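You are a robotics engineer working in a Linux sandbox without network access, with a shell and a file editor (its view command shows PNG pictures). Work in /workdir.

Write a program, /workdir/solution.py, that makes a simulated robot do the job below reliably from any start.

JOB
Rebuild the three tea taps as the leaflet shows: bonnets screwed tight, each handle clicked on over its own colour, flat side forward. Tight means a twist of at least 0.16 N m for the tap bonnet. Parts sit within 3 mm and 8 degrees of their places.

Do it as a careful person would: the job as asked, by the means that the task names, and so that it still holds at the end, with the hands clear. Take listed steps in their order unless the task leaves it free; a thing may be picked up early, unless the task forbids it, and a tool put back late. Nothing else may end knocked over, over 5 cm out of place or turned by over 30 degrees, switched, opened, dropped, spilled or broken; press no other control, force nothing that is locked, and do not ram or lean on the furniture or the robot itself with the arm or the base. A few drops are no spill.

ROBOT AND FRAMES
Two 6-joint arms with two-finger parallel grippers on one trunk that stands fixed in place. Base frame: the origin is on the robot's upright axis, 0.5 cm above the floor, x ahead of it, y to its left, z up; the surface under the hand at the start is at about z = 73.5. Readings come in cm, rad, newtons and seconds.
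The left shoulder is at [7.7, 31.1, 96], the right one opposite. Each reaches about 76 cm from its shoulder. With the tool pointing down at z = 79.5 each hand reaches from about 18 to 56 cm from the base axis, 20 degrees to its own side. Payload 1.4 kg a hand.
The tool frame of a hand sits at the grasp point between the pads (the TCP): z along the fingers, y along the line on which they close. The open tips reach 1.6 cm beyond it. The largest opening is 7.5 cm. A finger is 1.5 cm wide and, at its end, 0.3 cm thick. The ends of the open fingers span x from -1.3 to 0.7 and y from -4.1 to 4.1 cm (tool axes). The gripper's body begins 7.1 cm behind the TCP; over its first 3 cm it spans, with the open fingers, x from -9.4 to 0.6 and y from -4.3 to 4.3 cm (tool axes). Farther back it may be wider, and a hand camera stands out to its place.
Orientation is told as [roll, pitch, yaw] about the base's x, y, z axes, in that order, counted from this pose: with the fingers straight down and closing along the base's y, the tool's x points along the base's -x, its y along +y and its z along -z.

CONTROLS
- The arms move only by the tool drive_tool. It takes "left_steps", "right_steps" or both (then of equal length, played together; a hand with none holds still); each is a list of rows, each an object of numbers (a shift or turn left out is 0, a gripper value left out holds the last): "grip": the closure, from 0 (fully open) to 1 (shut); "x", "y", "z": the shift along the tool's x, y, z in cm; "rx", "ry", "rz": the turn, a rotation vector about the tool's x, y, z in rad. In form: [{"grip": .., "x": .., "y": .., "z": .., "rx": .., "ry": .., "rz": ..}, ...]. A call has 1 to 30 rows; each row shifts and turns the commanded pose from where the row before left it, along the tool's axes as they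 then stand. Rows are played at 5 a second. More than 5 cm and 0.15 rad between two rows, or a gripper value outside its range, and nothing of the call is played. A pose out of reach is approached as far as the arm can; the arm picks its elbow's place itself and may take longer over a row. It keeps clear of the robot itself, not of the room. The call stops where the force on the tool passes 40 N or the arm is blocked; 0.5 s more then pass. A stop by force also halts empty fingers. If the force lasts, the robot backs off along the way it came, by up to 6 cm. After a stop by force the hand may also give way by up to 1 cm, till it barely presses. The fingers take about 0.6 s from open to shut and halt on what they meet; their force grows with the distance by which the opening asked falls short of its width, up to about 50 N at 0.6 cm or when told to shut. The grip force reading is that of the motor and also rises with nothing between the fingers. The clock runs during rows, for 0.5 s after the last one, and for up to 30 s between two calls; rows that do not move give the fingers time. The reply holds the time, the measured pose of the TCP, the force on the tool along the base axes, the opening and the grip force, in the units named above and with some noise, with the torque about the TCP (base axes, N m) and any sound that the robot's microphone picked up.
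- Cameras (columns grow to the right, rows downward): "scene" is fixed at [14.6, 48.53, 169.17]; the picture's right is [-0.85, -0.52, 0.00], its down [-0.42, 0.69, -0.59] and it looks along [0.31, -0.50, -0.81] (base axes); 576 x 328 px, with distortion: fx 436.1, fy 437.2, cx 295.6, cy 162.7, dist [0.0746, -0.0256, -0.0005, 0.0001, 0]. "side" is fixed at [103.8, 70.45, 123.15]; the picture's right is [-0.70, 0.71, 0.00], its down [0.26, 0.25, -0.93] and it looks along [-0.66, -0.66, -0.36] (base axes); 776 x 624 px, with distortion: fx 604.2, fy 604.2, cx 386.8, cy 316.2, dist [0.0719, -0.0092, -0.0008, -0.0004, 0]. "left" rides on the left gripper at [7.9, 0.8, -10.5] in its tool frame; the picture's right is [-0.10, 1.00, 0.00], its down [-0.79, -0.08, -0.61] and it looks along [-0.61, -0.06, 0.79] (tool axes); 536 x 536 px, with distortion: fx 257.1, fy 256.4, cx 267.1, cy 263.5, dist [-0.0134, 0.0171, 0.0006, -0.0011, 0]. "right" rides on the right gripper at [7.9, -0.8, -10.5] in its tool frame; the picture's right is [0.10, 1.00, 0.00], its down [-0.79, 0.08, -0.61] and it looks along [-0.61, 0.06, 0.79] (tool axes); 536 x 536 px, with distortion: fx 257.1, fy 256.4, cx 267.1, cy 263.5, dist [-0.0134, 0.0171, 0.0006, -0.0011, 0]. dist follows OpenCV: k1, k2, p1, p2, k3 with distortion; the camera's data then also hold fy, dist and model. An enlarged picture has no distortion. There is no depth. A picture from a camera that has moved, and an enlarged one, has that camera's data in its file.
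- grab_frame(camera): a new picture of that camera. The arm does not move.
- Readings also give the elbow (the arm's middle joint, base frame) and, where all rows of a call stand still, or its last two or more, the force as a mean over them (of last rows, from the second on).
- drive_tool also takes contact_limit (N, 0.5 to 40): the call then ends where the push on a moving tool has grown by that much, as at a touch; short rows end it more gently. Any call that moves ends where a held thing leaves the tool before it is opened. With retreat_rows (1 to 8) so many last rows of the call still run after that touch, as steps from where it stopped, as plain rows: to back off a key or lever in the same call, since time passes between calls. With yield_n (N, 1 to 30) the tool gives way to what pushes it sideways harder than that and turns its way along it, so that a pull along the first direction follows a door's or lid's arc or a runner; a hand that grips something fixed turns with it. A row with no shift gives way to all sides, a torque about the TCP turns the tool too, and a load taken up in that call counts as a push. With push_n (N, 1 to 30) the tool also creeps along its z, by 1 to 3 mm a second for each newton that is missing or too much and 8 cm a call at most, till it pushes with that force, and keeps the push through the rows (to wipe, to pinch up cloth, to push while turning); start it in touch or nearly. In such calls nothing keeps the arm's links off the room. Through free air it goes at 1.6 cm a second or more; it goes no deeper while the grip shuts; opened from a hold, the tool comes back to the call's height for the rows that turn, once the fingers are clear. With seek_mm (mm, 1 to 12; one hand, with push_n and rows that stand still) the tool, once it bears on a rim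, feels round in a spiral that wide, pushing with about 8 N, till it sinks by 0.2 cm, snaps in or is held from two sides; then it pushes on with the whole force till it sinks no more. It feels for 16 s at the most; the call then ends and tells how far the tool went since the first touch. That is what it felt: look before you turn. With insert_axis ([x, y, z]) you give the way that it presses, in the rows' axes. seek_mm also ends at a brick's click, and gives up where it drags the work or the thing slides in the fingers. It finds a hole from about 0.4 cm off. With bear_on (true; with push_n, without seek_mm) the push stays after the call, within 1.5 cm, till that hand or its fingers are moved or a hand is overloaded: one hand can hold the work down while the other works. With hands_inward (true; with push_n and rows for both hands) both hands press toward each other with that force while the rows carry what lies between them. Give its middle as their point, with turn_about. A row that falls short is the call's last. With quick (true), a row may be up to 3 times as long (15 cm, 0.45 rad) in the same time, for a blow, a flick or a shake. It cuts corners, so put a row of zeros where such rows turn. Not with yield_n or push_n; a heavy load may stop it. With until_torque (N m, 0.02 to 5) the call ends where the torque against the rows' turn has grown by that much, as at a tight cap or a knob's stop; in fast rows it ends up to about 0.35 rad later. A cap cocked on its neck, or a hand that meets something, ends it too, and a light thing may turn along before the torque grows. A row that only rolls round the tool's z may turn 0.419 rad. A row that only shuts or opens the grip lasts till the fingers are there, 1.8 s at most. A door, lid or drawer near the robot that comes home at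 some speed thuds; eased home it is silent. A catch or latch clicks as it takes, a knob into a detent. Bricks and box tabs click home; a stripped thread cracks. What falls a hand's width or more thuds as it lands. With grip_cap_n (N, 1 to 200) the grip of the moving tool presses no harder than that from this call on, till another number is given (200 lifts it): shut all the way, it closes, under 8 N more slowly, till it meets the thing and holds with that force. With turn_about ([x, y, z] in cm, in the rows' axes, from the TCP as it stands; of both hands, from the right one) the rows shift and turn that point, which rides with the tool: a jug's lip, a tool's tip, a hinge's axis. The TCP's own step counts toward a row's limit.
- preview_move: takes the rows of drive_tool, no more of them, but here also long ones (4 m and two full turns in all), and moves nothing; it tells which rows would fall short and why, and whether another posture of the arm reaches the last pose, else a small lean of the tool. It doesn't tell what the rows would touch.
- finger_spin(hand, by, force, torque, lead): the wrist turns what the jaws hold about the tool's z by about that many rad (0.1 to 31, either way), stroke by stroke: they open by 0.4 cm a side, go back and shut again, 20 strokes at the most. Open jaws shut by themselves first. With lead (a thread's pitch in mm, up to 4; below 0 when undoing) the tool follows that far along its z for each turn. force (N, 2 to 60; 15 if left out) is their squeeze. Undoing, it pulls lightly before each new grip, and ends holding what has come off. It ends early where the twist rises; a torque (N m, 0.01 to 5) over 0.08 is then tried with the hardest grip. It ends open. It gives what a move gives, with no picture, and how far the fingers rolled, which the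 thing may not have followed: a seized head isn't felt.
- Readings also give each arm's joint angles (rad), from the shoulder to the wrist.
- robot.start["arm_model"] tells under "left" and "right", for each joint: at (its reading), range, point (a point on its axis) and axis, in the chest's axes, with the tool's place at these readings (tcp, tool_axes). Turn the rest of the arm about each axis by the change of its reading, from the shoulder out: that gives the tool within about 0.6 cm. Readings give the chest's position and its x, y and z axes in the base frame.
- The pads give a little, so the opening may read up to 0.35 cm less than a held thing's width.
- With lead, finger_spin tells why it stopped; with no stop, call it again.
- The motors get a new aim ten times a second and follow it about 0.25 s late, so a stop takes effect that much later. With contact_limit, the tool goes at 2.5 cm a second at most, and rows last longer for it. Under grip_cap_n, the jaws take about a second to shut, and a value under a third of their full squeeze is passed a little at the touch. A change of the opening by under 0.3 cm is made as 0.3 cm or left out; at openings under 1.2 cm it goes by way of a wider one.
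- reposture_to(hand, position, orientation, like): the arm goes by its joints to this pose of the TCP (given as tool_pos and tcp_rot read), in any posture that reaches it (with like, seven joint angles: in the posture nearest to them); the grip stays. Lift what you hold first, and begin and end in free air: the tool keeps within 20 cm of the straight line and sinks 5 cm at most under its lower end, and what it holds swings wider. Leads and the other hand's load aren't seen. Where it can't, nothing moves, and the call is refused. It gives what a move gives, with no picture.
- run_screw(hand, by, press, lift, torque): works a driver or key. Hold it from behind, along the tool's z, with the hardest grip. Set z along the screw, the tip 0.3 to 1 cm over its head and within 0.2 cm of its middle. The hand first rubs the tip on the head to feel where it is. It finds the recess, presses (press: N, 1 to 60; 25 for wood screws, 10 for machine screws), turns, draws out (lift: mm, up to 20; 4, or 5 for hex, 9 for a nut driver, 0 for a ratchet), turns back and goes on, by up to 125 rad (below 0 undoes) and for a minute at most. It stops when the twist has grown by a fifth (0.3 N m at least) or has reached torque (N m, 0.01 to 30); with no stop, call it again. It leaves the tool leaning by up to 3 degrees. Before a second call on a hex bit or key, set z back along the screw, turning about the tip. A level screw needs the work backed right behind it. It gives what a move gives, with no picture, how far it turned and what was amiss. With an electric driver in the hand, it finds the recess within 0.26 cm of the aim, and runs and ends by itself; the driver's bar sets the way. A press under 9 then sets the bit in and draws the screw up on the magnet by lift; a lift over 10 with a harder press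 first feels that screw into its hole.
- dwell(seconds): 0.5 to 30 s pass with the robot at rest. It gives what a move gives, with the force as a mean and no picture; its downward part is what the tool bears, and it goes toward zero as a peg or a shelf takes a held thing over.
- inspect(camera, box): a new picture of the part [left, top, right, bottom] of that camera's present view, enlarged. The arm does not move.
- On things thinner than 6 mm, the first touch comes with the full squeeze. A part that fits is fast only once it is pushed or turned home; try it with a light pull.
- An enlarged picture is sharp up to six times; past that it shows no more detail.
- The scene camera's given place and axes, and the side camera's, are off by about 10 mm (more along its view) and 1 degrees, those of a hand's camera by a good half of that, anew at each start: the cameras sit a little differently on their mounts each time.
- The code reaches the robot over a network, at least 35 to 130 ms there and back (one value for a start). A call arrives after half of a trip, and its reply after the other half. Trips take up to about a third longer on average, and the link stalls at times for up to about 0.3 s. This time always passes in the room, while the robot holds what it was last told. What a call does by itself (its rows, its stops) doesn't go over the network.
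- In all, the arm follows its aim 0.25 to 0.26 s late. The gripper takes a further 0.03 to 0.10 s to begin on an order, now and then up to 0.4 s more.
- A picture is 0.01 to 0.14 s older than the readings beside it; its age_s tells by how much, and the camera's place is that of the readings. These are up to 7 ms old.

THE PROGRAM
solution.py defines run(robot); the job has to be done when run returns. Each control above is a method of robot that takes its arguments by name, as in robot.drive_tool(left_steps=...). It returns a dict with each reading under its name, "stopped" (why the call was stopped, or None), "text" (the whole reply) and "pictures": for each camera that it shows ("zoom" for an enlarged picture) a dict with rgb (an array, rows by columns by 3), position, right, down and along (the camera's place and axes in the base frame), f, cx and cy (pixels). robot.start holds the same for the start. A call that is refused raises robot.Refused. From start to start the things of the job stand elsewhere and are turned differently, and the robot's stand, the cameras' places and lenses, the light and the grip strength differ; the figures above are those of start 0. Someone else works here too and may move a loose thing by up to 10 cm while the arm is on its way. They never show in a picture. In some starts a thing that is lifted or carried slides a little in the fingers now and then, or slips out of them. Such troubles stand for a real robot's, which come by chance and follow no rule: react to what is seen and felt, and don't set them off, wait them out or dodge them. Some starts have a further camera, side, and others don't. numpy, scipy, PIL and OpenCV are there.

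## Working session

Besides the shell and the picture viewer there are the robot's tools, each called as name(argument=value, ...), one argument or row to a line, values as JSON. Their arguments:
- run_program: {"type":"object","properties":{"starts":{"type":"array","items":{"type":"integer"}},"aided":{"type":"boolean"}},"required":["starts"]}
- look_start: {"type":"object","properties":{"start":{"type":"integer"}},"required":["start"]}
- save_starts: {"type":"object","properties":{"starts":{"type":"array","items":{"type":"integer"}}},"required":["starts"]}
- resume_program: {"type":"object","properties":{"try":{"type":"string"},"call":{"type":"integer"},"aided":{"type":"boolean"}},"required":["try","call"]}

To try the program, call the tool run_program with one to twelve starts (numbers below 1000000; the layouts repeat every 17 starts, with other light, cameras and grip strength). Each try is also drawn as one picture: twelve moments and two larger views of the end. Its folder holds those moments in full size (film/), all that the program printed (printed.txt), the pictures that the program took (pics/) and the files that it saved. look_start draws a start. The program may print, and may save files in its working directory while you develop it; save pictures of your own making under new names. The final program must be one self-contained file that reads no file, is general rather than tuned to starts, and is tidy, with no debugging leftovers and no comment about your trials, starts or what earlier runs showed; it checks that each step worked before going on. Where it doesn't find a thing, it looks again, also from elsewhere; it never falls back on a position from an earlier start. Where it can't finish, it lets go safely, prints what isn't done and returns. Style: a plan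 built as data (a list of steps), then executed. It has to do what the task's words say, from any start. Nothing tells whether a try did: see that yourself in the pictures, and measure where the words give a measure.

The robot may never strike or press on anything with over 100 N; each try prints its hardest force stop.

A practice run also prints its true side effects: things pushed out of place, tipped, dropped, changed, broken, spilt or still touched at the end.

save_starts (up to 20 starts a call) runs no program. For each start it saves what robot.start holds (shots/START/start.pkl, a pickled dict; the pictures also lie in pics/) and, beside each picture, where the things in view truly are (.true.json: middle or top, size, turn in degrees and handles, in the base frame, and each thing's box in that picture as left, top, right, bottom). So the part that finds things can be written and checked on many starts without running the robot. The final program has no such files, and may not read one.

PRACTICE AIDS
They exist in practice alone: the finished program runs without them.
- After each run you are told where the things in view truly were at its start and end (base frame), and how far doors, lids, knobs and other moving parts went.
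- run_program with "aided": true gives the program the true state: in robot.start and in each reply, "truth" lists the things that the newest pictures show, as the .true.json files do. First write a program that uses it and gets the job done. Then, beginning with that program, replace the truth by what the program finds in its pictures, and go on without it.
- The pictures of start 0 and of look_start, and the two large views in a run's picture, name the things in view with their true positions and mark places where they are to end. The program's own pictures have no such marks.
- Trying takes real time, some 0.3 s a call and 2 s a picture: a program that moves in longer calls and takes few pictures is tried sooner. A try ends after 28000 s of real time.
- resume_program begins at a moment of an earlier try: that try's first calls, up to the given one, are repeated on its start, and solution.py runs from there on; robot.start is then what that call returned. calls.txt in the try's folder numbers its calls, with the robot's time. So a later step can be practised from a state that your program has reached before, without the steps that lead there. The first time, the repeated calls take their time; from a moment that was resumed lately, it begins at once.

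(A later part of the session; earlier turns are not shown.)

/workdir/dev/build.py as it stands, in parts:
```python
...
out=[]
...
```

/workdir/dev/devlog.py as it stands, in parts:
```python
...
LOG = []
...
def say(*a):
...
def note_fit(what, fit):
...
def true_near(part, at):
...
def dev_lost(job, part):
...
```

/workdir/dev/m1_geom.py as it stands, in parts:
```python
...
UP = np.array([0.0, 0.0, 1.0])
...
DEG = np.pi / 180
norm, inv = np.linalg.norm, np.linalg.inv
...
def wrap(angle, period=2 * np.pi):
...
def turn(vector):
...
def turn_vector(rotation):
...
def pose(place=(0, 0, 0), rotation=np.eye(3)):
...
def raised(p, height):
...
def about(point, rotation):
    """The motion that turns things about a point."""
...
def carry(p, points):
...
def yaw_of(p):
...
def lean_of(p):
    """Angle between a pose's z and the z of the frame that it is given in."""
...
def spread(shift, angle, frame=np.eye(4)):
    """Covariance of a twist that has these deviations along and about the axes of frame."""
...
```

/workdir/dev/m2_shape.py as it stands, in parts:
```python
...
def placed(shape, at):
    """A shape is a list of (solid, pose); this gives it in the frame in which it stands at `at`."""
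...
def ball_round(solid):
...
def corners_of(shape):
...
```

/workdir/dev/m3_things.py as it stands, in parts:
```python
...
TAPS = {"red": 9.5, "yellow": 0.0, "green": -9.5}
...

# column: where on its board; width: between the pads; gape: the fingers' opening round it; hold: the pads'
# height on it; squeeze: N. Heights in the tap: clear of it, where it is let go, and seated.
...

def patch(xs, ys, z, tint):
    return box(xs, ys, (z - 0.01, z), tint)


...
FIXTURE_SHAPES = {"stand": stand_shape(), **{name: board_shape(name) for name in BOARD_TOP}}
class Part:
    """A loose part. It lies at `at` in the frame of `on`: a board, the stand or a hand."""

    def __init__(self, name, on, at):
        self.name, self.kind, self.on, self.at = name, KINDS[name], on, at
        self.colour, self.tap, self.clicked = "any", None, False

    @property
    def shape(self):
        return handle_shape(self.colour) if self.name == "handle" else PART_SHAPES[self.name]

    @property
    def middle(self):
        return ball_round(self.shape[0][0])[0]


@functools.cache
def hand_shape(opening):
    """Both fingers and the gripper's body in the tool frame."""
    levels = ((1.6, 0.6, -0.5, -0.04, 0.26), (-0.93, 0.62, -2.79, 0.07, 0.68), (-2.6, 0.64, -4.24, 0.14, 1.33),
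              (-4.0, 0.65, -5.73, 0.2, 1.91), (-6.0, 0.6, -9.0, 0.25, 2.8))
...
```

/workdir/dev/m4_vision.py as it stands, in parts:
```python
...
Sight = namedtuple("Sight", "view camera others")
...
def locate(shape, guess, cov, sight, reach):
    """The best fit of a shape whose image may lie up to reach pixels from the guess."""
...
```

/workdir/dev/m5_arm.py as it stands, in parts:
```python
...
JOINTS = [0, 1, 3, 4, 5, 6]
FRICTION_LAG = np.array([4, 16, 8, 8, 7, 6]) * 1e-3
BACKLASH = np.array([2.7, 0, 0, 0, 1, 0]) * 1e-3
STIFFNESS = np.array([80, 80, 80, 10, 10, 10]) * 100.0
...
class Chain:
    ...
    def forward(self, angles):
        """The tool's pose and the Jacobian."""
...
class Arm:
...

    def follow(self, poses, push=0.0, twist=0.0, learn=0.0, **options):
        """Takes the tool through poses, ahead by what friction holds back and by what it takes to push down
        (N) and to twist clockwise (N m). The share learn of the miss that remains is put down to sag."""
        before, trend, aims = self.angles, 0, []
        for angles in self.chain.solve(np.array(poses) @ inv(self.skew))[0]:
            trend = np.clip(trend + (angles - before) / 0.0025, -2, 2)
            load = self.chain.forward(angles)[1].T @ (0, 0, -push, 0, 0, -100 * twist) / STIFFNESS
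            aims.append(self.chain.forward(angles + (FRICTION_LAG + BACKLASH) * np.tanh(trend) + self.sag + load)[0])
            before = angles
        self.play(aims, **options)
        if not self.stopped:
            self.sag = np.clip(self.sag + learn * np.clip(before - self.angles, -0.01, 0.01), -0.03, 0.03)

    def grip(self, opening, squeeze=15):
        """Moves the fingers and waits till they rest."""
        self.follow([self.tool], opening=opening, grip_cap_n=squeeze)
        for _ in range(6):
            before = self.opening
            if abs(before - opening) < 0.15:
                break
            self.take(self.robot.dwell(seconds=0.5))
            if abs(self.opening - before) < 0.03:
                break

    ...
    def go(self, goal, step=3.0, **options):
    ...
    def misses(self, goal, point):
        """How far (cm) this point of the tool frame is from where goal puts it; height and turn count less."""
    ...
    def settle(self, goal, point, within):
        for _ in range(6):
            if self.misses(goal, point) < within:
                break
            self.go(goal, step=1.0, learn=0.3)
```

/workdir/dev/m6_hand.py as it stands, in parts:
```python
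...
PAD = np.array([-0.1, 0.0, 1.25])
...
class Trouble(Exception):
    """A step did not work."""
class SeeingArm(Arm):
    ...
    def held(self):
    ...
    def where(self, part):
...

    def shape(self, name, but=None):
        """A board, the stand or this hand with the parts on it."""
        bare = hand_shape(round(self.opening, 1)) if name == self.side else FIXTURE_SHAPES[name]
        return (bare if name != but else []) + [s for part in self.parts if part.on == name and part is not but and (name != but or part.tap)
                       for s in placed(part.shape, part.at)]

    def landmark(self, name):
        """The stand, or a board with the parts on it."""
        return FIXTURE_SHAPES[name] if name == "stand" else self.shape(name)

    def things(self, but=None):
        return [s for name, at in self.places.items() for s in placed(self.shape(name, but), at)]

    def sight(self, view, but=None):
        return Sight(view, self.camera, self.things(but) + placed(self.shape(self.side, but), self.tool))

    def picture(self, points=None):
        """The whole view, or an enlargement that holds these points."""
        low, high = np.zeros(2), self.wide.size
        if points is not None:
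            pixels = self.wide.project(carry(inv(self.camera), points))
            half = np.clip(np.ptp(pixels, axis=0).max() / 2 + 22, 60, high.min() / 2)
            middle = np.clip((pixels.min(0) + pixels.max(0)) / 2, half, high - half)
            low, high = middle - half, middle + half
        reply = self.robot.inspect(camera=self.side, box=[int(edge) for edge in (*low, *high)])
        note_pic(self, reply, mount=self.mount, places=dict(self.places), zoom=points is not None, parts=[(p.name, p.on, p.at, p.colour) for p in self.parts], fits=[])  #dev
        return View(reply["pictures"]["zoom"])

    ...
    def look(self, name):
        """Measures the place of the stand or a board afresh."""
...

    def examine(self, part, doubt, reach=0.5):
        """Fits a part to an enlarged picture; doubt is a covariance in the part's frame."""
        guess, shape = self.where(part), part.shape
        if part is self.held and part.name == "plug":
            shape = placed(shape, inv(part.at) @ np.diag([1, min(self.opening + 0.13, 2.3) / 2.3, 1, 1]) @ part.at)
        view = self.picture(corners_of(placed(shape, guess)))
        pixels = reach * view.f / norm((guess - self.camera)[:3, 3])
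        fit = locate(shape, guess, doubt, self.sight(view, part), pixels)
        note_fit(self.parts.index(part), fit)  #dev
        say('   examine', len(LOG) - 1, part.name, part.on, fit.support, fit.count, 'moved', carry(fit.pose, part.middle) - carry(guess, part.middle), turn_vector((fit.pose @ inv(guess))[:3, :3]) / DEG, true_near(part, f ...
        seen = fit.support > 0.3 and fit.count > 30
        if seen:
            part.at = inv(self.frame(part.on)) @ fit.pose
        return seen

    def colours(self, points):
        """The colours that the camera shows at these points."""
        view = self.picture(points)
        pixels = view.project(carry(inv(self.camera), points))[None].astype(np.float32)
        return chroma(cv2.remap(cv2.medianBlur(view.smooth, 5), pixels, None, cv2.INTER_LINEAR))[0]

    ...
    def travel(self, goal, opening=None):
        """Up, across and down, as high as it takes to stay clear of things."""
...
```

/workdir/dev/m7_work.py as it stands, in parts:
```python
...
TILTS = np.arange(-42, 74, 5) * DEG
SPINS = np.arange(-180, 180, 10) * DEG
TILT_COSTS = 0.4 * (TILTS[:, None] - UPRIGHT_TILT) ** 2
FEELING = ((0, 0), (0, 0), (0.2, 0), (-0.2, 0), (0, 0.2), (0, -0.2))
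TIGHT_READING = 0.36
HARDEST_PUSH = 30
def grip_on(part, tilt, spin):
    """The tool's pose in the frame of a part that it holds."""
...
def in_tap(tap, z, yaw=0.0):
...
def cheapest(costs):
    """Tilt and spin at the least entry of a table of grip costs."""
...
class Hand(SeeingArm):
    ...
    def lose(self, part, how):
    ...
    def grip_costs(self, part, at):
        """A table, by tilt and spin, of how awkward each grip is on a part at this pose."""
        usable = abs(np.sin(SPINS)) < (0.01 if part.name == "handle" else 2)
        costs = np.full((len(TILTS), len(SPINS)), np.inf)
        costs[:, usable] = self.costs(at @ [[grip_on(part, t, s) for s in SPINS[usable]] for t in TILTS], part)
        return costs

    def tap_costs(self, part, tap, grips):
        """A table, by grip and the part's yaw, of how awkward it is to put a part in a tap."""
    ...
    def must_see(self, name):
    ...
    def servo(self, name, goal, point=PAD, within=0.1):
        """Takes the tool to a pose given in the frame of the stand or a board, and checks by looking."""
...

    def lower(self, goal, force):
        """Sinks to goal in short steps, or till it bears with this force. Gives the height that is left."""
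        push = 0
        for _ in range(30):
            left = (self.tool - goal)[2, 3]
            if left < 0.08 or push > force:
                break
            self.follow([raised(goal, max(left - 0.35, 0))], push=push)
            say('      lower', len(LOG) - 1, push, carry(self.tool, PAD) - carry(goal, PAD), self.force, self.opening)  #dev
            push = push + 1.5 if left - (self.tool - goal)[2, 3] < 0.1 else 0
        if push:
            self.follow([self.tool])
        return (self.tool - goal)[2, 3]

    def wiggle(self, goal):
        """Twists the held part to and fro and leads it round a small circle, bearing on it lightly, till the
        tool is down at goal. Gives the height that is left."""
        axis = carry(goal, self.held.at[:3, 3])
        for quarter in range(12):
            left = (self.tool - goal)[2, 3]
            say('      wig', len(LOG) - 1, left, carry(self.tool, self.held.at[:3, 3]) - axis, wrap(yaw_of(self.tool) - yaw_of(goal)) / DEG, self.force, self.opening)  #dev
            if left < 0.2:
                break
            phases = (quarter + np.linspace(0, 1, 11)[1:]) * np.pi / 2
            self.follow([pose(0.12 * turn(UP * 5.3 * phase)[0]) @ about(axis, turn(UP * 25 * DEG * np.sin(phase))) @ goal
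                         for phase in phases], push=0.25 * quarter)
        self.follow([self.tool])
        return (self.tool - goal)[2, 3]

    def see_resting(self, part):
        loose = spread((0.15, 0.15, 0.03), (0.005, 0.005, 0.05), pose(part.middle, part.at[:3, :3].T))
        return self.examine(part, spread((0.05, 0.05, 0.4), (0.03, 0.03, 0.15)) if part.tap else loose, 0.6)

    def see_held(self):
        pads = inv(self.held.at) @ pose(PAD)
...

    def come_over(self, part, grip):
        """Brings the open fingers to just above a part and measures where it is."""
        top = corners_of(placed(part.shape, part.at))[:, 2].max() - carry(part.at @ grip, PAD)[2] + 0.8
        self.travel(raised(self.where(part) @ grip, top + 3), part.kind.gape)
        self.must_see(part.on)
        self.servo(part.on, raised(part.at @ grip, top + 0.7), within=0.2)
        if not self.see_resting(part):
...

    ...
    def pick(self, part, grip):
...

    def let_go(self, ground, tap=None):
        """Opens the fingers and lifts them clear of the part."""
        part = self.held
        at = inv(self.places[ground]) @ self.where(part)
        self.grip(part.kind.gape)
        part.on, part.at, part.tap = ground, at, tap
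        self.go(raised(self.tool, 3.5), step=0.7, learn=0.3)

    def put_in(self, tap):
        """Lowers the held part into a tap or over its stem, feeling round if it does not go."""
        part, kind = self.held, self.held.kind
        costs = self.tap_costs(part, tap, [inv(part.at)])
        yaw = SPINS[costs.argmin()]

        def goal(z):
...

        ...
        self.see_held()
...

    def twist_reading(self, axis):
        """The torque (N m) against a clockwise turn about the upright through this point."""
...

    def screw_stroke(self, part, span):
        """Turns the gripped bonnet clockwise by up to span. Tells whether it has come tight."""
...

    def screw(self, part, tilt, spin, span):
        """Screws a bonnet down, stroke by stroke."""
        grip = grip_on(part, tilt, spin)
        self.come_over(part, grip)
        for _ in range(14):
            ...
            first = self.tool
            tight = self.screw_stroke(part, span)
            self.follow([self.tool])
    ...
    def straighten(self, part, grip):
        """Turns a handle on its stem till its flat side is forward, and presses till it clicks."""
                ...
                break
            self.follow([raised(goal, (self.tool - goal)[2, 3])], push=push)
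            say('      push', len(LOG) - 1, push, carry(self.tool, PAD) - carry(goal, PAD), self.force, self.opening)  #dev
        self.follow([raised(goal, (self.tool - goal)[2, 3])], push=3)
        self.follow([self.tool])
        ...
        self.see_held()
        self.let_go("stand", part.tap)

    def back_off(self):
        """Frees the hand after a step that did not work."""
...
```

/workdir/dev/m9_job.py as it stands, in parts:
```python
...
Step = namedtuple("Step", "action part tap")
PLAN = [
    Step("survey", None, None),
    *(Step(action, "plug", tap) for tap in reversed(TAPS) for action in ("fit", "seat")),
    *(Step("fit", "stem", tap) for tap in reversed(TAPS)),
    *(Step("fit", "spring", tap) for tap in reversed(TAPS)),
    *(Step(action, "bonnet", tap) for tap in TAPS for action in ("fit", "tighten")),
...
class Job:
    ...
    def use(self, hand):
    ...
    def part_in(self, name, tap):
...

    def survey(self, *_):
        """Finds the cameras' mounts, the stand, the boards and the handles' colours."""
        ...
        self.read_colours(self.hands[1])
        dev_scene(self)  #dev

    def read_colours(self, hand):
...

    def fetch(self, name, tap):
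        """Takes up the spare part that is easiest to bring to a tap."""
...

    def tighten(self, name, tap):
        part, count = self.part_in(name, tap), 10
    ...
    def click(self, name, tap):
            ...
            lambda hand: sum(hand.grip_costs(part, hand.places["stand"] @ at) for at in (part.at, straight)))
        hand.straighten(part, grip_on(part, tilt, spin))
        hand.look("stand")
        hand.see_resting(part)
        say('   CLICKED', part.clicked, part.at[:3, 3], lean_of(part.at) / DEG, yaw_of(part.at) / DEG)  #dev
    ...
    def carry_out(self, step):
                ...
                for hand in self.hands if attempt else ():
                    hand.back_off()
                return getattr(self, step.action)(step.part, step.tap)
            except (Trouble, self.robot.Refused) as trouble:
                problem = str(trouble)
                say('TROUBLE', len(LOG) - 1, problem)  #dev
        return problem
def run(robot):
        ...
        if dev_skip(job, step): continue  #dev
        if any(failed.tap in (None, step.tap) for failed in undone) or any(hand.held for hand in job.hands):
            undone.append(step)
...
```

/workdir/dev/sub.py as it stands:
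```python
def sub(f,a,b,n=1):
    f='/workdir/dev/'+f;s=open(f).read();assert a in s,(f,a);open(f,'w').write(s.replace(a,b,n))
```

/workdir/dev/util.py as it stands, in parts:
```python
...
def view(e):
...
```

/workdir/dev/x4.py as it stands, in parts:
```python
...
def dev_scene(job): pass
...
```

```bash
cd /workdir && export OMP_NUM_THREADS=1 && cat > tmp/ed.py <<'EOF'
import sys,re;sys.path.insert(0,'/workdir/dev')
from sub import sub
def cut(f,a,b,new):
    p='/workdir/dev/'+f;s=open(p).read();i=s.index(a);j=s.index(b,i);open(p,'w').write(s[:i]+new+s[j:])
cut('m3_things.py','# column: where','\n\ndef patch','''# column: where on its board; support: the least share of its edges that a picture shows; width: between the
# pads; gape: the fingers' opening round it; hold: the pads' height on it; squeeze: N.
# Its heights in the tap: clear of it, surely gone in, where it is let go, and seated.
Kind = namedtuple("Kind", "board column support width gape hold squeeze clear entered release seat")
KINDS = {
    "plug": Kind("drain board", -6.0, 0.28, 2.2, 3.9, 1.8, 12, 9.7, 9.45, 8.7, 7.0),
    "stem": Kind("drain board", 0.0, 0.47, 0.8, 2.6, 2.2, 45, 10.2, 9.27, 8.9, 9.0),
    "spring": Kind("drain board", 6.0, 0.27, 1.5, 3.1, 1.4, 10, 13.0, 11.0, 10.5, 9.3),
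    "bonnet": Kind("peg board", -5.0, 0.32, 4.2, 5.3, 1.0, 30, 13.0, 9.65, 9.3, 8.75),
    "handle": Kind("peg board", 4.5, 0.35, 2.9, 4.5, 5.2, 45, 13.0, 12.2, 11.85, 11.75),
}
''')
sub('m3_things.py','''        return ball_round(self.shape[0][0])[0]
''','''        return ball_round(self.shape[0][0])[0]

    @property
    def sits(self):
        """Whether it is down in its tap and upright."""
        return bool(self.tap) and self.at[2, 3] < self.kind.entered + 0.1 and lean_of(self.at) < 7 * DEG
''')
sub('m5_arm.py','[4, 16, 8, 8, 7, 6]','[3, 15, 7, 7, 5, 4]')
sub('m5_arm.py','''        for _ in range(6):
            if self.misses''','''        for _ in range(5):
            if self.misses''')
sub('m5_arm.py','self.go(goal, step=1.0, learn=0.3)','self.go(goal, step=1.0, learn=0.2)')
sub('m5_arm.py','-0.03, 0.03)','-0.02, 0.02)')
cut('m6_hand.py','    def shape(self, name','    def picture(','''    def shape(self, name, but=None):
        """A board, the stand or this hand with the parts on it."""
        bare = hand_shape(round(self.opening, 1)) if name == self.side else FIXTURE_SHAPES[name]
        return bare + [s for part in self.parts if part.on == name and part is not but
                       for s in placed(part.shape, part.at)]

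    def landmark(self, name):
        """The bare stand, or a board with the parts on it."""
        return FIXTURE_SHAPES[name] if name == "stand" else self.shape(name)

    def things(self, but=None):
        """All on the table but a part or a landmark."""
        return [s for name, at in self.places.items()
                for s in placed(self.shape(name, but)[len(self.landmark(name)) if name == but else 0:], at)]

    def sight(self, view, but=None):
        return Sight(view, self.camera, self.things(but) + placed(self.shape(self.side, but), self.tool))

''')
cut('m6_hand.py','    def examine(','    def colours(','''    def examine(self, part, doubt, others=()):
        """Fits a part to an enlarged picture; doubt is a covariance in the part's frame. Unless the fit is
        a good one, the other poses are tried as well."""
        frame, shape, fits = self.frame(part.on), part.shape, []
        if part is self.held and part.name == "plug":
            shape = placed(shape, inv(part.at) @ np.diag([1, min(self.opening + 0.13, 2.3) / 2.3, 1, 1]) @ part.at)
        sight = self.sight(self.picture(corners_of(placed(shape, self.where(part)))), part)
        reach = 0.65 * sight.view.f / norm((self.where(part) - self.camera)[:3, 3])
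        for at in (part.at, *others):
            fit = locate(shape, frame @ at, doubt, sight, reach)
            fits.append(fit._replace(support=(fit.support - 0.03 * bool(fits)) * min(fit.count / 50, 1)))
            if fits[0].support > 1.5 * part.kind.support:
                break
        fit = max(fits, key=lambda fit: fit.support)
        note_fit(self.parts.index(part), fit); guess = self.where(part)  #dev
        say('   examine', len(LOG) - 1, part.name, part.on, fit.support, fit.count, 'moved', carry(fit.pose, part.middle) - carry(guess, part.middle), turn_vector((fit.pose @ inv(guess))[:3, :3]) / DEG, 'alt', [f is fit for f in fits].index(True), true_near(part, fit.pose))  #dev
        if fit.support > part.kind.support:
            part.at = inv(frame) @ fit.pose
        return fit.support > part.kind.support

''')
sub('m7_work.py','FEELING = ((0, 0), (0, 0), (0.2, 0), (-0.2, 0), (0, 0.2), (0, -0.2))','FEELING = ((0, 0), (0, 0), (0.13, 0), (-0.13, 0), (0, 0.13), (0, -0.13), (0.26, 0), (-0.26, 0))')
sub('m7_work.py','TIGHT_READING = 0.36','TIGHT_READING = 0.34\nLIGHT_PUSH = 4')
cut('m7_work.py','    def lower(','    def come_over(','''    def lower(self, goal, force):
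        """Sinks to goal in short steps, pushing harder while it sticks, up to force (N). Gives the last push."""
        push = 0
        for _ in range(45):
            left = (self.tool - goal)[2, 3]
            if left < 0.08 or push > force:
                break
            self.follow([raised(goal, max(left - 0.3, 0))], push=push)
            say('      lower', len(LOG) - 1, push, carry(self.tool, PAD) - carry(goal, PAD), self.force, self.opening)  #dev
            push = push + 2 if left - (self.tool - goal)[2, 3] < 0.1 else max(push - 1, 0)
        return push

    def bear(self, goal, push):
        """Pushes down with this force, at the height where the tool is, over goal."""
        self.follow([raised(goal, (self.tool - goal)[2, 3])], push=push)
        say('      push', len(LOG) - 1, push, carry(self.tool, PAD) - carry(goal, PAD), self.force, self.opening)  #dev

    def see_resting(self, part):
        """Measures a part that stands loose, or in its tap, where it may have sunk or tipped."""
        if not part.tap:
            return self.examine(part, spread((0.15, 0.15, 0.03), (0.005, 0.005, 0.05), pose(part.middle, part.at[:3, :3].T)))
        heights = np.arange(part.kind.seat, part.kind.entered + 0.5, 0.55)
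        sunk = [in_tap(part.tap, z, yaw_of(part.at)) for z in heights]
        tipped = [part.at @ pose(UP * lean / 2, turn(lean * turn(UP * way)[0])) for lean in (0.2, 0.4) for way in SPINS[::4]]
        return self.examine(part, spread((0.05, 0.05, 0.3), (0.03, 0.03, 0.15)), sunk + tipped)

    def see_held(self):
        """Measures the held part, which may have swung or slid between the pads."""
        part = self.held
        doubt = spread(0.05, (0.015, 0.06, 0.015), inv(part.at) @ pose(PAD)) + spread((0, 0, 0.2), 0)
        swung = [about(PAD, turn((0, swing, 0))) @ part.at for swing in (-0.44, -0.22, 0.22, 0.44)]
        return self.examine(part, doubt, [*swung, part.at @ pose(UP * -0.7)])

''')
cut('m7_work.py','    def put_in(','    def twist_reading(','''    def insert(self, tap, rise=0.0):
        """Lowers the held part lightly into a tap or over its stem, feeling round if it does not go; its seat
        stands higher by rise. Gives the tool's pose in the stand's frame at which the part would be seated."""
        part, kind = self.held, self.held.kind
        yaw = SPINS[self.tap_costs(part, tap, [inv(part.at)]).argmin()]

        def goal(z):
            return in_tap(tap, z + rise, yaw) @ inv(part.at)

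        self.travel(self.places["stand"] @ goal(kind.clear + 3))
        self.must_see("stand")
        self.see_held()
        for ahead, aside in FEELING:
            nudge = pose(turn(UP * yaw_of(goal(0))) @ (ahead, aside, 0))
            self.servo("stand", nudge @ goal(kind.clear + 0.45), part.at[:3, 3])
            self.see_held()
            self.settle(self.places["stand"] @ nudge @ goal(kind.clear + 0.35), part.at[:3, 3], 0.13)
            self.lower(self.places["stand"] @ nudge @ goal(kind.release), LIGHT_PUSH)
            left = (self.tool - self.places["stand"] @ goal(kind.entered))[2, 3]
            say('   LOWERED', ahead, aside, left + kind.entered + rise)  #dev
            if left < 0:
                return goal(kind.seat - rise)
            self.go(self.places["stand"] @ nudge @ goal(kind.clear + 0.45), step=0.5)
        raise Trouble(f"the {part.name} does not go into the {tap} tap")

    def press_home(self, goal):
        """Pushes the held stem down to goal, and then somewhat harder than that took."""
        goal = self.places["stand"] @ goal
        push = self.lower(goal, HARDEST_PUSH)
        for more in (4, 7, 9):
            self.bear(goal, min(push + more, HARDEST_PUSH))
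        self.bear(goal, 3)

''')
cut('m7_work.py','    def let_go(','    def insert(','''    def let_go(self, ground, tap=None):
        """Takes the load off the held part, opens the fingers and lifts them clear of it."""
        part = self.held
        self.follow([self.tool])
        self.look(ground)
        self.see_held()
        at = inv(self.places[ground]) @ self.where(part)
        self.grip(part.kind.gape)
        part.on, part.at, part.tap = ground, at, tap
        self.go(raised(self.tool, 3.5), step=0.7, learn=0.3)
        self.look(ground)

''')
cut('m7_work.py','    def screw_stroke(','    def screw(','''    def screw_stroke(self, part, span, readings):
        """Turns the gripped bonnet clockwise by up to span, in short steps once the torque rises. Adds to the
        torque readings and tells whether it has come tight."""
        axis, first, turned = carry(self.places["stand"], (0, TAPS[part.tap], 0)), self.tool, 0.0
        while turned < span - 0.01:
            angles = turned + np.linspace(0, min((5 if readings[-1] > 0.15 else 15) * DEG, span - turned), 4)[1:]
            start, turned = raised(first, (self.tool - first)[2, 3]), angles[-1]
            poses = [about(axis, turn(-UP * angle)) @ start for angle in angles]
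            self.follow(poses, push=3)
            readings.append(self.twist_reading(axis))
            say('      tw', len(LOG) - 1, turned / DEG, 'lag', wrap(yaw_of(self.tool) - yaw_of(poses[-1])) / DEG, 'tz', readings[-1], carry(self.tool, PAD) - carry(poses[-1], PAD), self.force, self.opening)  #dev
            if readings[-2] > TIGHT_READING - 0.1 and readings[-1] > TIGHT_READING:
                return True
            if self.stopped or self.misses(poses[-1], PAD) > 0.7:
                break
        return False

''')
sub('m7_work.py','''        grip = grip_on(part, tilt, spin)
        self.come_over''','''        grip, readings = grip_on(part, tilt, spin), [0.0]
        self.come_over''')
sub('m7_work.py','self.screw_stroke(part, span)','self.screw_stroke(part, span, readings)')
cut('m7_work.py','''            self.follow([raised(goal, (self.tool - goal)[2, 3])], push=push)
            say('      push', len(LOG) - 1, push, carry(self.tool, PAD) - carry(goal, PAD), self.force, self.opening)  #dev
        self.follow([raised''','        self.let_go("stand", part.tap)','''            self.bear(goal, push)
        self.bear(goal, 3)
''')
sub('m5_arm.py','push=0.0, twist=0.0, learn','push=0.0, learn')
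sub('m5_arm.py','''to push down
        (N) and to twist clockwise (N m). The''','''to push down
        (N). The''')
sub('m5_arm.py','self.chain.forward(angles)[1].T @ (0, 0, -push, 0, 0, -100 * twist) / STIFFNESS','-push * self.chain.forward(angles)[1][2] / STIFFNESS')
cut('m9_job.py','    *(Step(action, "plug"','    *(Step("fit", "spring"','''    *(Step("fit", "plug", tap) for tap in reversed(TAPS)),
    *(Step("seat", "plug", tap) for tap in TAPS),
    *(Step("fit", "stem", tap) for tap in reversed(TAPS)),
''')
cut('m9_job.py','    def fetch(','    def tighten(','''    def fetch(self, spares, taps):
        """Takes up the one of these parts that is easiest to bring to the taps."""
        for part in spares:  #dev
            if not part.on: dev_lost(self, part)  #dev
        spares = [part for part in spares if part.on]  #dev
        if not spares: raise Trouble('no spare')  #dev
        options = []
        for hand in self.hands:
            if hand.held in spares:
                return self.use(hand)
        for hand in self.hands:
            grips = [grip_on(spares[0], tilt, 0) for tilt in TILTS]
            putting = np.max([hand.tap_costs(spares[0], tap, grips).min(1) for tap in taps], axis=0)
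            options += [(hand.grip_costs(part, hand.where(part)) + 1.5 * putting[:, None] + TILT_COSTS, hand, part)
                        for part in spares]
        costs, hand, part = min(options, key=lambda option: option[0].min())
        if not np.isfinite(costs.min()):
            raise Trouble(f"no hand can bring a {part.name} to its tap")
        say('   FETCH', hand.side, self.parts.index(part), np.array(cheapest(costs)) / DEG, costs.min())  #dev
        self.use(hand).pick(part, grip_on(part, *cheapest(costs)))
        return hand

    def fit(self, name, tap):
        """Brings a part to its tap, or sets the one that is askew in it in afresh."""
        part = self.part_in(name, tap)
        if part and part.sits:
            return
        hand = self.fetch([part] if part else self.spares(name), [tap])
        part = hand.held
        hand.insert(tap)
        hand.let_go("stand", tap)
        if name == "spring":
            part.at = in_tap(tap, part.kind.seat, yaw_of(part.at))
        seen = hand.see_resting(part)
        say('   NOW', seen, part.at[:3, 3], lean_of(part.at) / DEG, yaw_of(part.at) / DEG)  #dev
        if name == "spring":
            stem = self.part_in("stem", tap)
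            stem.kind = stem.kind._replace(hold=3.0)
            hand.see_resting(stem)
            say('   STEM', stem.at[:3, 3], lean_of(stem.at) / DEG)  #dev
        if not seen:
            hand.lose(part, f"did not stay in the {tap} tap")
        if not part.sits:
            raise Trouble(f"the {name} is askew in the {tap} tap")

    def seat(self, name, tap):
        """Pushes a plug that stands proud down into its tap, with a stem."""
        proud = [part.tap for part in self.parts if part.name == name and part.tap and part.rise > 0.25]
        if tap not in proud:
            return
        self.fit(name, tap)
        part, hand = self.part_in(name, tap), self.fetch(self.spares("stem"), proud)
        try:
            hand.press_home(hand.insert(tap, part.rise))
        finally:
            hand.go(raised(hand.tool, 5), step=0.5)
            hand.look("stand")
            hand.see_resting(part)
        say('   SEATED', part.at[:3, 3], lean_of(part.at) / DEG)  #dev
        if part.rise > 0.25:
            raise Trouble(f"the plug sticks in the {tap} tap")

''')
sub('m9_job.py','''    def survey(self''','''    def spares(self, name):
        return [part for part in self.parts if part.name == name and not part.tap]

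    def survey(self''')
sub('m9_job.py','[part] if part else self.spares(name)','[part] if part else [p for p in self.spares(name) if p.colour in ("any", tap)]')
sub('m9_job.py','''        hand.straighten(part, grip_on(part, tilt, spin))
        hand.look("stand")
''','''        hand.straighten(part, grip_on(part, tilt, spin))
''')
sub('m9_job.py',' or any(hand.held for hand in job.hands):',':')
sub('m3_things.py','''    @property
    def sits''','''    @property
    def rise(self):
        """How far it is above its seat in the tap."""
        return self.at[2, 3] - self.kind.seat

    @property
    def sits''')
sub('m7_work.py','''        usable = abs(np.sin(SPINS)) < (0.01 if part.name == "handle" else 2)
        costs = np.full((len(TILTS), len(SPINS)), np.inf)
        costs[:, usable] =''','''        usable = abs(np.sin(SPINS)) < (0.01 if part.name == "handle" else 2)
        costs = np.full((len(TILTS), len(SPINS)), np.inf)
        if not self.held:
            costs[:, usable] =''')
sub('m9_job.py','''        dev_scene(self)  #dev
''','')
EOF
python3 tmp/ed.py && cat >> dev/sub.py <<'EOF'
def cut(f,a,b,new):
    p='/workdir/dev/'+f;s=open(p).read();i=s.index(a);j=s.index(b,i) if b else len(s);open(p,'w').write(s[:i]+new+s[j:])
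EOF
cat dev/dry.py; python3 dev/build.py dev
```

```text
"""dry run of the grip planning on all layouts"""
import sys,pickle,time;sys.path.insert(0,'/workdir')
import solution as S
from solution import *
S.say=lambda *a:None
LY=pickle.load(open('/workdir/tmp/layouts.pkl','rb'))
class R: pass
def mk(s):
    r=R();r.start=pickle.load(open(f'/workdir/shots/{s}/start.pkl','rb'));job=Job(r)
    for h in job.hands: h.places=dict(LY[s]);h.park=lambda:None
    return job
if __name__=='__main__':
  for s in map(int,sys.argv[1:]):
    job=mk(s);out=[];t0=time.time()
    for step in PLAN:
        try:
            if step.action=='fit':
                def pick(h):
                    def f(part,grip):
                        f.e=h.chain.solve(h.where(part)@grip)[0][2];f.y=yaw_of(h.where(part)@grip);part.on,part.at=h.side,inv(grip)
                    return f
                for h in job.hands: h.pick=pick(h)
                h=job.fetch(step.part,step.tap);p=h.held;c=h.tap_costs(p,step.tap,[inv(p.at)]);g=inv(p.at)
                p.on,p.tap,p.at='stand',step.tap,in_tap(step.tap,p.kind.seat,SPINS[c.argmin()]);T=h.where(p)@g
                out.append('%s%s t%.0f y%.0f/%.0f e%.1f/%.1f'%(step.part[:2],h.side[0],180-lean_of(T)/DEG,h.pick.y/DEG,yaw_of(T)/DEG,h.pick.e,h.chain.solve(T)[0][2]))
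            if step.action=='tighten':
                p=job.part_in(step.part,step.tap)
                def sc(h):
                    c=h.grip_costs(p,h.where(p));return np.max([np.roll(c,k,1) for k in range(10)],0)
                h,t,sp=job.easiest(sc);out.append('T%s t%.0f y%.0f'%(h.side[0],t/DEG,yaw_of(h.where(p)@grip_on(p,t,sp))/DEG))
            if step.action=='click':
                p=job.part_in(step.part,step.tap);st=p.at@flat_pose(0,0,0,-wrap(yaw_of(p.at),np.pi))
                h,t,sp=job.easiest(lambda h:sum(h.grip_costs(p,h.places['stand']@a) for a in(p.at,st)));p.at=st;out.append('C%s t%.0f'%(h.side[0],t/DEG))
        except Trouble as e: out.append('FAIL '+str(e))
    print(s,' | '.join(out),round(time.time()-t0))
```

```bash
cd /workdir && export OMP_NUM_THREADS=1 && cat > tmp/ed.py <<'EOF'
import sys,re;sys.path.insert(0,'/workdir/dev')
from sub import *
cut('m9_job.py','    def fit(','    def tighten(','''    def fit(self, name, tap):
        """Brings a part to its tap, or sets the one that is askew in it in afresh."""
        part = self.part_in(name, tap)
        if part and part.sits:
            return
        hand = self.fetch([part] if part else self.spares(name, tap), [tap])
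        part = hand.held
        hand.insert(tap)
        hand.let_go("stand", tap)
        if name == "spring":
            part.at = in_tap(tap, part.kind.seat, yaw_of(part.at))
            self.part_in("stem", tap).kind = KINDS["stem"]._replace(hold=3.0)
        hand.see_tap(tap)
        if not part.sits:
            raise Trouble(f"the {name} is askew in the {tap} tap")

    def seat(self, name, tap):
        """Pushes a plug that stands proud down into its tap, with a stem."""
        part = self.part_in(name, tap)
        if part.rise > 0.25:
            hand = self.fetch(self.spares("stem", tap), TAPS)
            hand.press_home(hand.insert(tap, part.rise))
            hand.go(raised(hand.tool, 5), step=0.5)
            hand.see_tap(tap)
        if part.rise > 0.25:
            raise Trouble(f"the plug sticks in the {tap} tap")

''')
sub('m9_job.py','''    def spares(self, name):
        return [part for part in self.parts if part.name == name and not part.tap]''','''    def spares(self, name, tap):
        return [part for part in self.parts if part.name == name and not part.tap and part.colour in ("any", tap)]''')
sub('m9_job.py','''                    hand.back_off()
                return''','''                    hand.back_off()
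                for earlier in PLAN[:PLAN.index(step)]:
                    if (earlier.action, earlier.tap) == ("fit", step.tap):
                        self.fit(earlier.part, earlier.tap)
                return''')
sub('m9_job.py','''        hand.look("stand")
        hand.see_resting(part)
        say('   TIGHT''','''        hand.see_tap(tap)
        say('   TIGHT''')
sub('m9_job.py','''        hand.see_resting(part)
        say('   CLICKED''','''        hand.see_tap(tap)
        say('   CLICKED''')
sub('m7_work.py','''step=0.7, learn=0.3)
        self.look(ground)
''','''step=0.7, learn=0.3)
''')
sub('m7_work.py','''    def see_held(''','''    def see_tap(self, tap):
        """Measures the parts that show in a tap."""
        inside = [part for part in self.parts if part.tap == tap]
        self.look("stand")
        for part in inside[-2:]:
            if part is inside[-1] or part.name == "stem":
                if not self.see_resting(part) and not self.held:
                    self.lose(part, f"did not stay in the {tap} tap")
                say('   NOW', part.at[:3, 3] - (0, TAPS[tap], 0), int(lean_of(part.at) / DEG), int(yaw_of(part.at) / DEG))  #dev

    def see_held(''')
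sub('m7_work.py','''step=0.5)
        raise Trouble(f"the {part.name} does not go''','''step=0.5)
        self.go(raised(self.tool, 2.5), step=0.5)
        self.see_tap(tap)
        raise Trouble(f"the {part.name} does not go''')
sub('dry.py',"if step.action=='fit':","if step.action in('fit','seat'):")
sub('dry.py',"h=job.fetch(step.part,step.tap);","h=job.fetch(job.spares(step.part,step.tap),[step.tap]) if step.action=='fit' else job.fetch(job.spares('stem',0),TAPS);")
sub('dry.py',"""                p.on,p.tap""","""                if step.action=='seat': out.append('S%s c%.2f'%(h.side[0],c.min()));continue
                p.on,p.tap""")
sub('dry.py',"' | '.join(out)","' | '.join(o for o in out if o[:2] in('Sl','Sr','FA') or o[:3]=='st'+'lr'[0] and 0)")
EOF
python3 tmp/ed.py; python3 dev/build.py dev; (python3 dev/dry.py 0 1 2 3 4 5 6 7 8 & python3 dev/dry.py 9 10 11 12 13 14 15 16; wait)
```

```text
Traceback (most recent call last):
  File "/workdir/dev/dry.py", line 26, in <module>
    out.append('%s%s t%.0f y%.0f/%.0f e%.1f/%.1f'%(step.part[:2],h.side[0],180-lean_of(T)/DEG,h.pick.y/DEG,yaw_of(T)/DEG,h.pick.e,h.chain.solve(T)[0][2]))
                                                                                              ^^^^^^^^
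AttributeError: 'function' object has no attribute 'y'
Traceback (most recent call last):
  File "/workdir/dev/dry.py", line 26, in <module>
    out.append('%s%s t%.0f y%.0f/%.0f e%.1f/%.1f'%(step.part[:2],h.side[0],180-lean_of(T)/DEG,h.pick.y/DEG,yaw_of(T)/DEG,h.pick.e,h.chain.solve(T)[0][2]))
                                                                                              ^^^^^^^^
AttributeError: 'function' object has no attribute 'y'
```

```bash
cd /workdir && export OMP_NUM_THREADS=1 && sed -i "/out.append('%s%s t%.0f y/d" dev/dry.py; (python3 dev/dry.py 0 1 2 3 4 5 6 7 8 & python3 dev/dry.py 9 10 11 12 13 14 15 16; wait)
```

```text
9 Sr c0.18 | Sr c0.10 | Sr c0.08 24
10 Sl c0.10 | Sl c0.17 | Sl c0.24 21
11 Sl c0.12 | Sl c0.19 | Sl c0.28 22
12 Sl c0.09 | Sl c0.16 | Sl c0.24 22
13 Sl c0.11 | Sl c0.19 | Sl c0.27 22
14 Sl c0.06 | Sl c0.12 | Sl c0.19 24
15 Sl c0.08 | Sl c0.15 | Sl c0.22 23
16 Sl c0.08 | Sl c0.15 | Sl c0.23 22
0 Sl c0.11 | Sl c0.18 | Sl c0.26 24
1 Sr c0.13 | Sr c0.07 | Sr c0.06 22
2 Sl c0.11 | Sl c0.18 | Sl c0.27 25
3 Sl c0.06 | Sl c0.13 | Sl c0.20 24
4 Sl c0.05 | Sl c0.11 | Sl c0.17 22
5 Sl c0.09 | Sl c0.16 | Sl c0.23 23
6 Sl c0.09 | Sl c0.16 | Sl c0.24 24
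7 Sl c0.06 | Sl c0.12 | Sl c0.19 22
8 Sl c0.09 | Sl c0.15 | Sl c0.24 23
```

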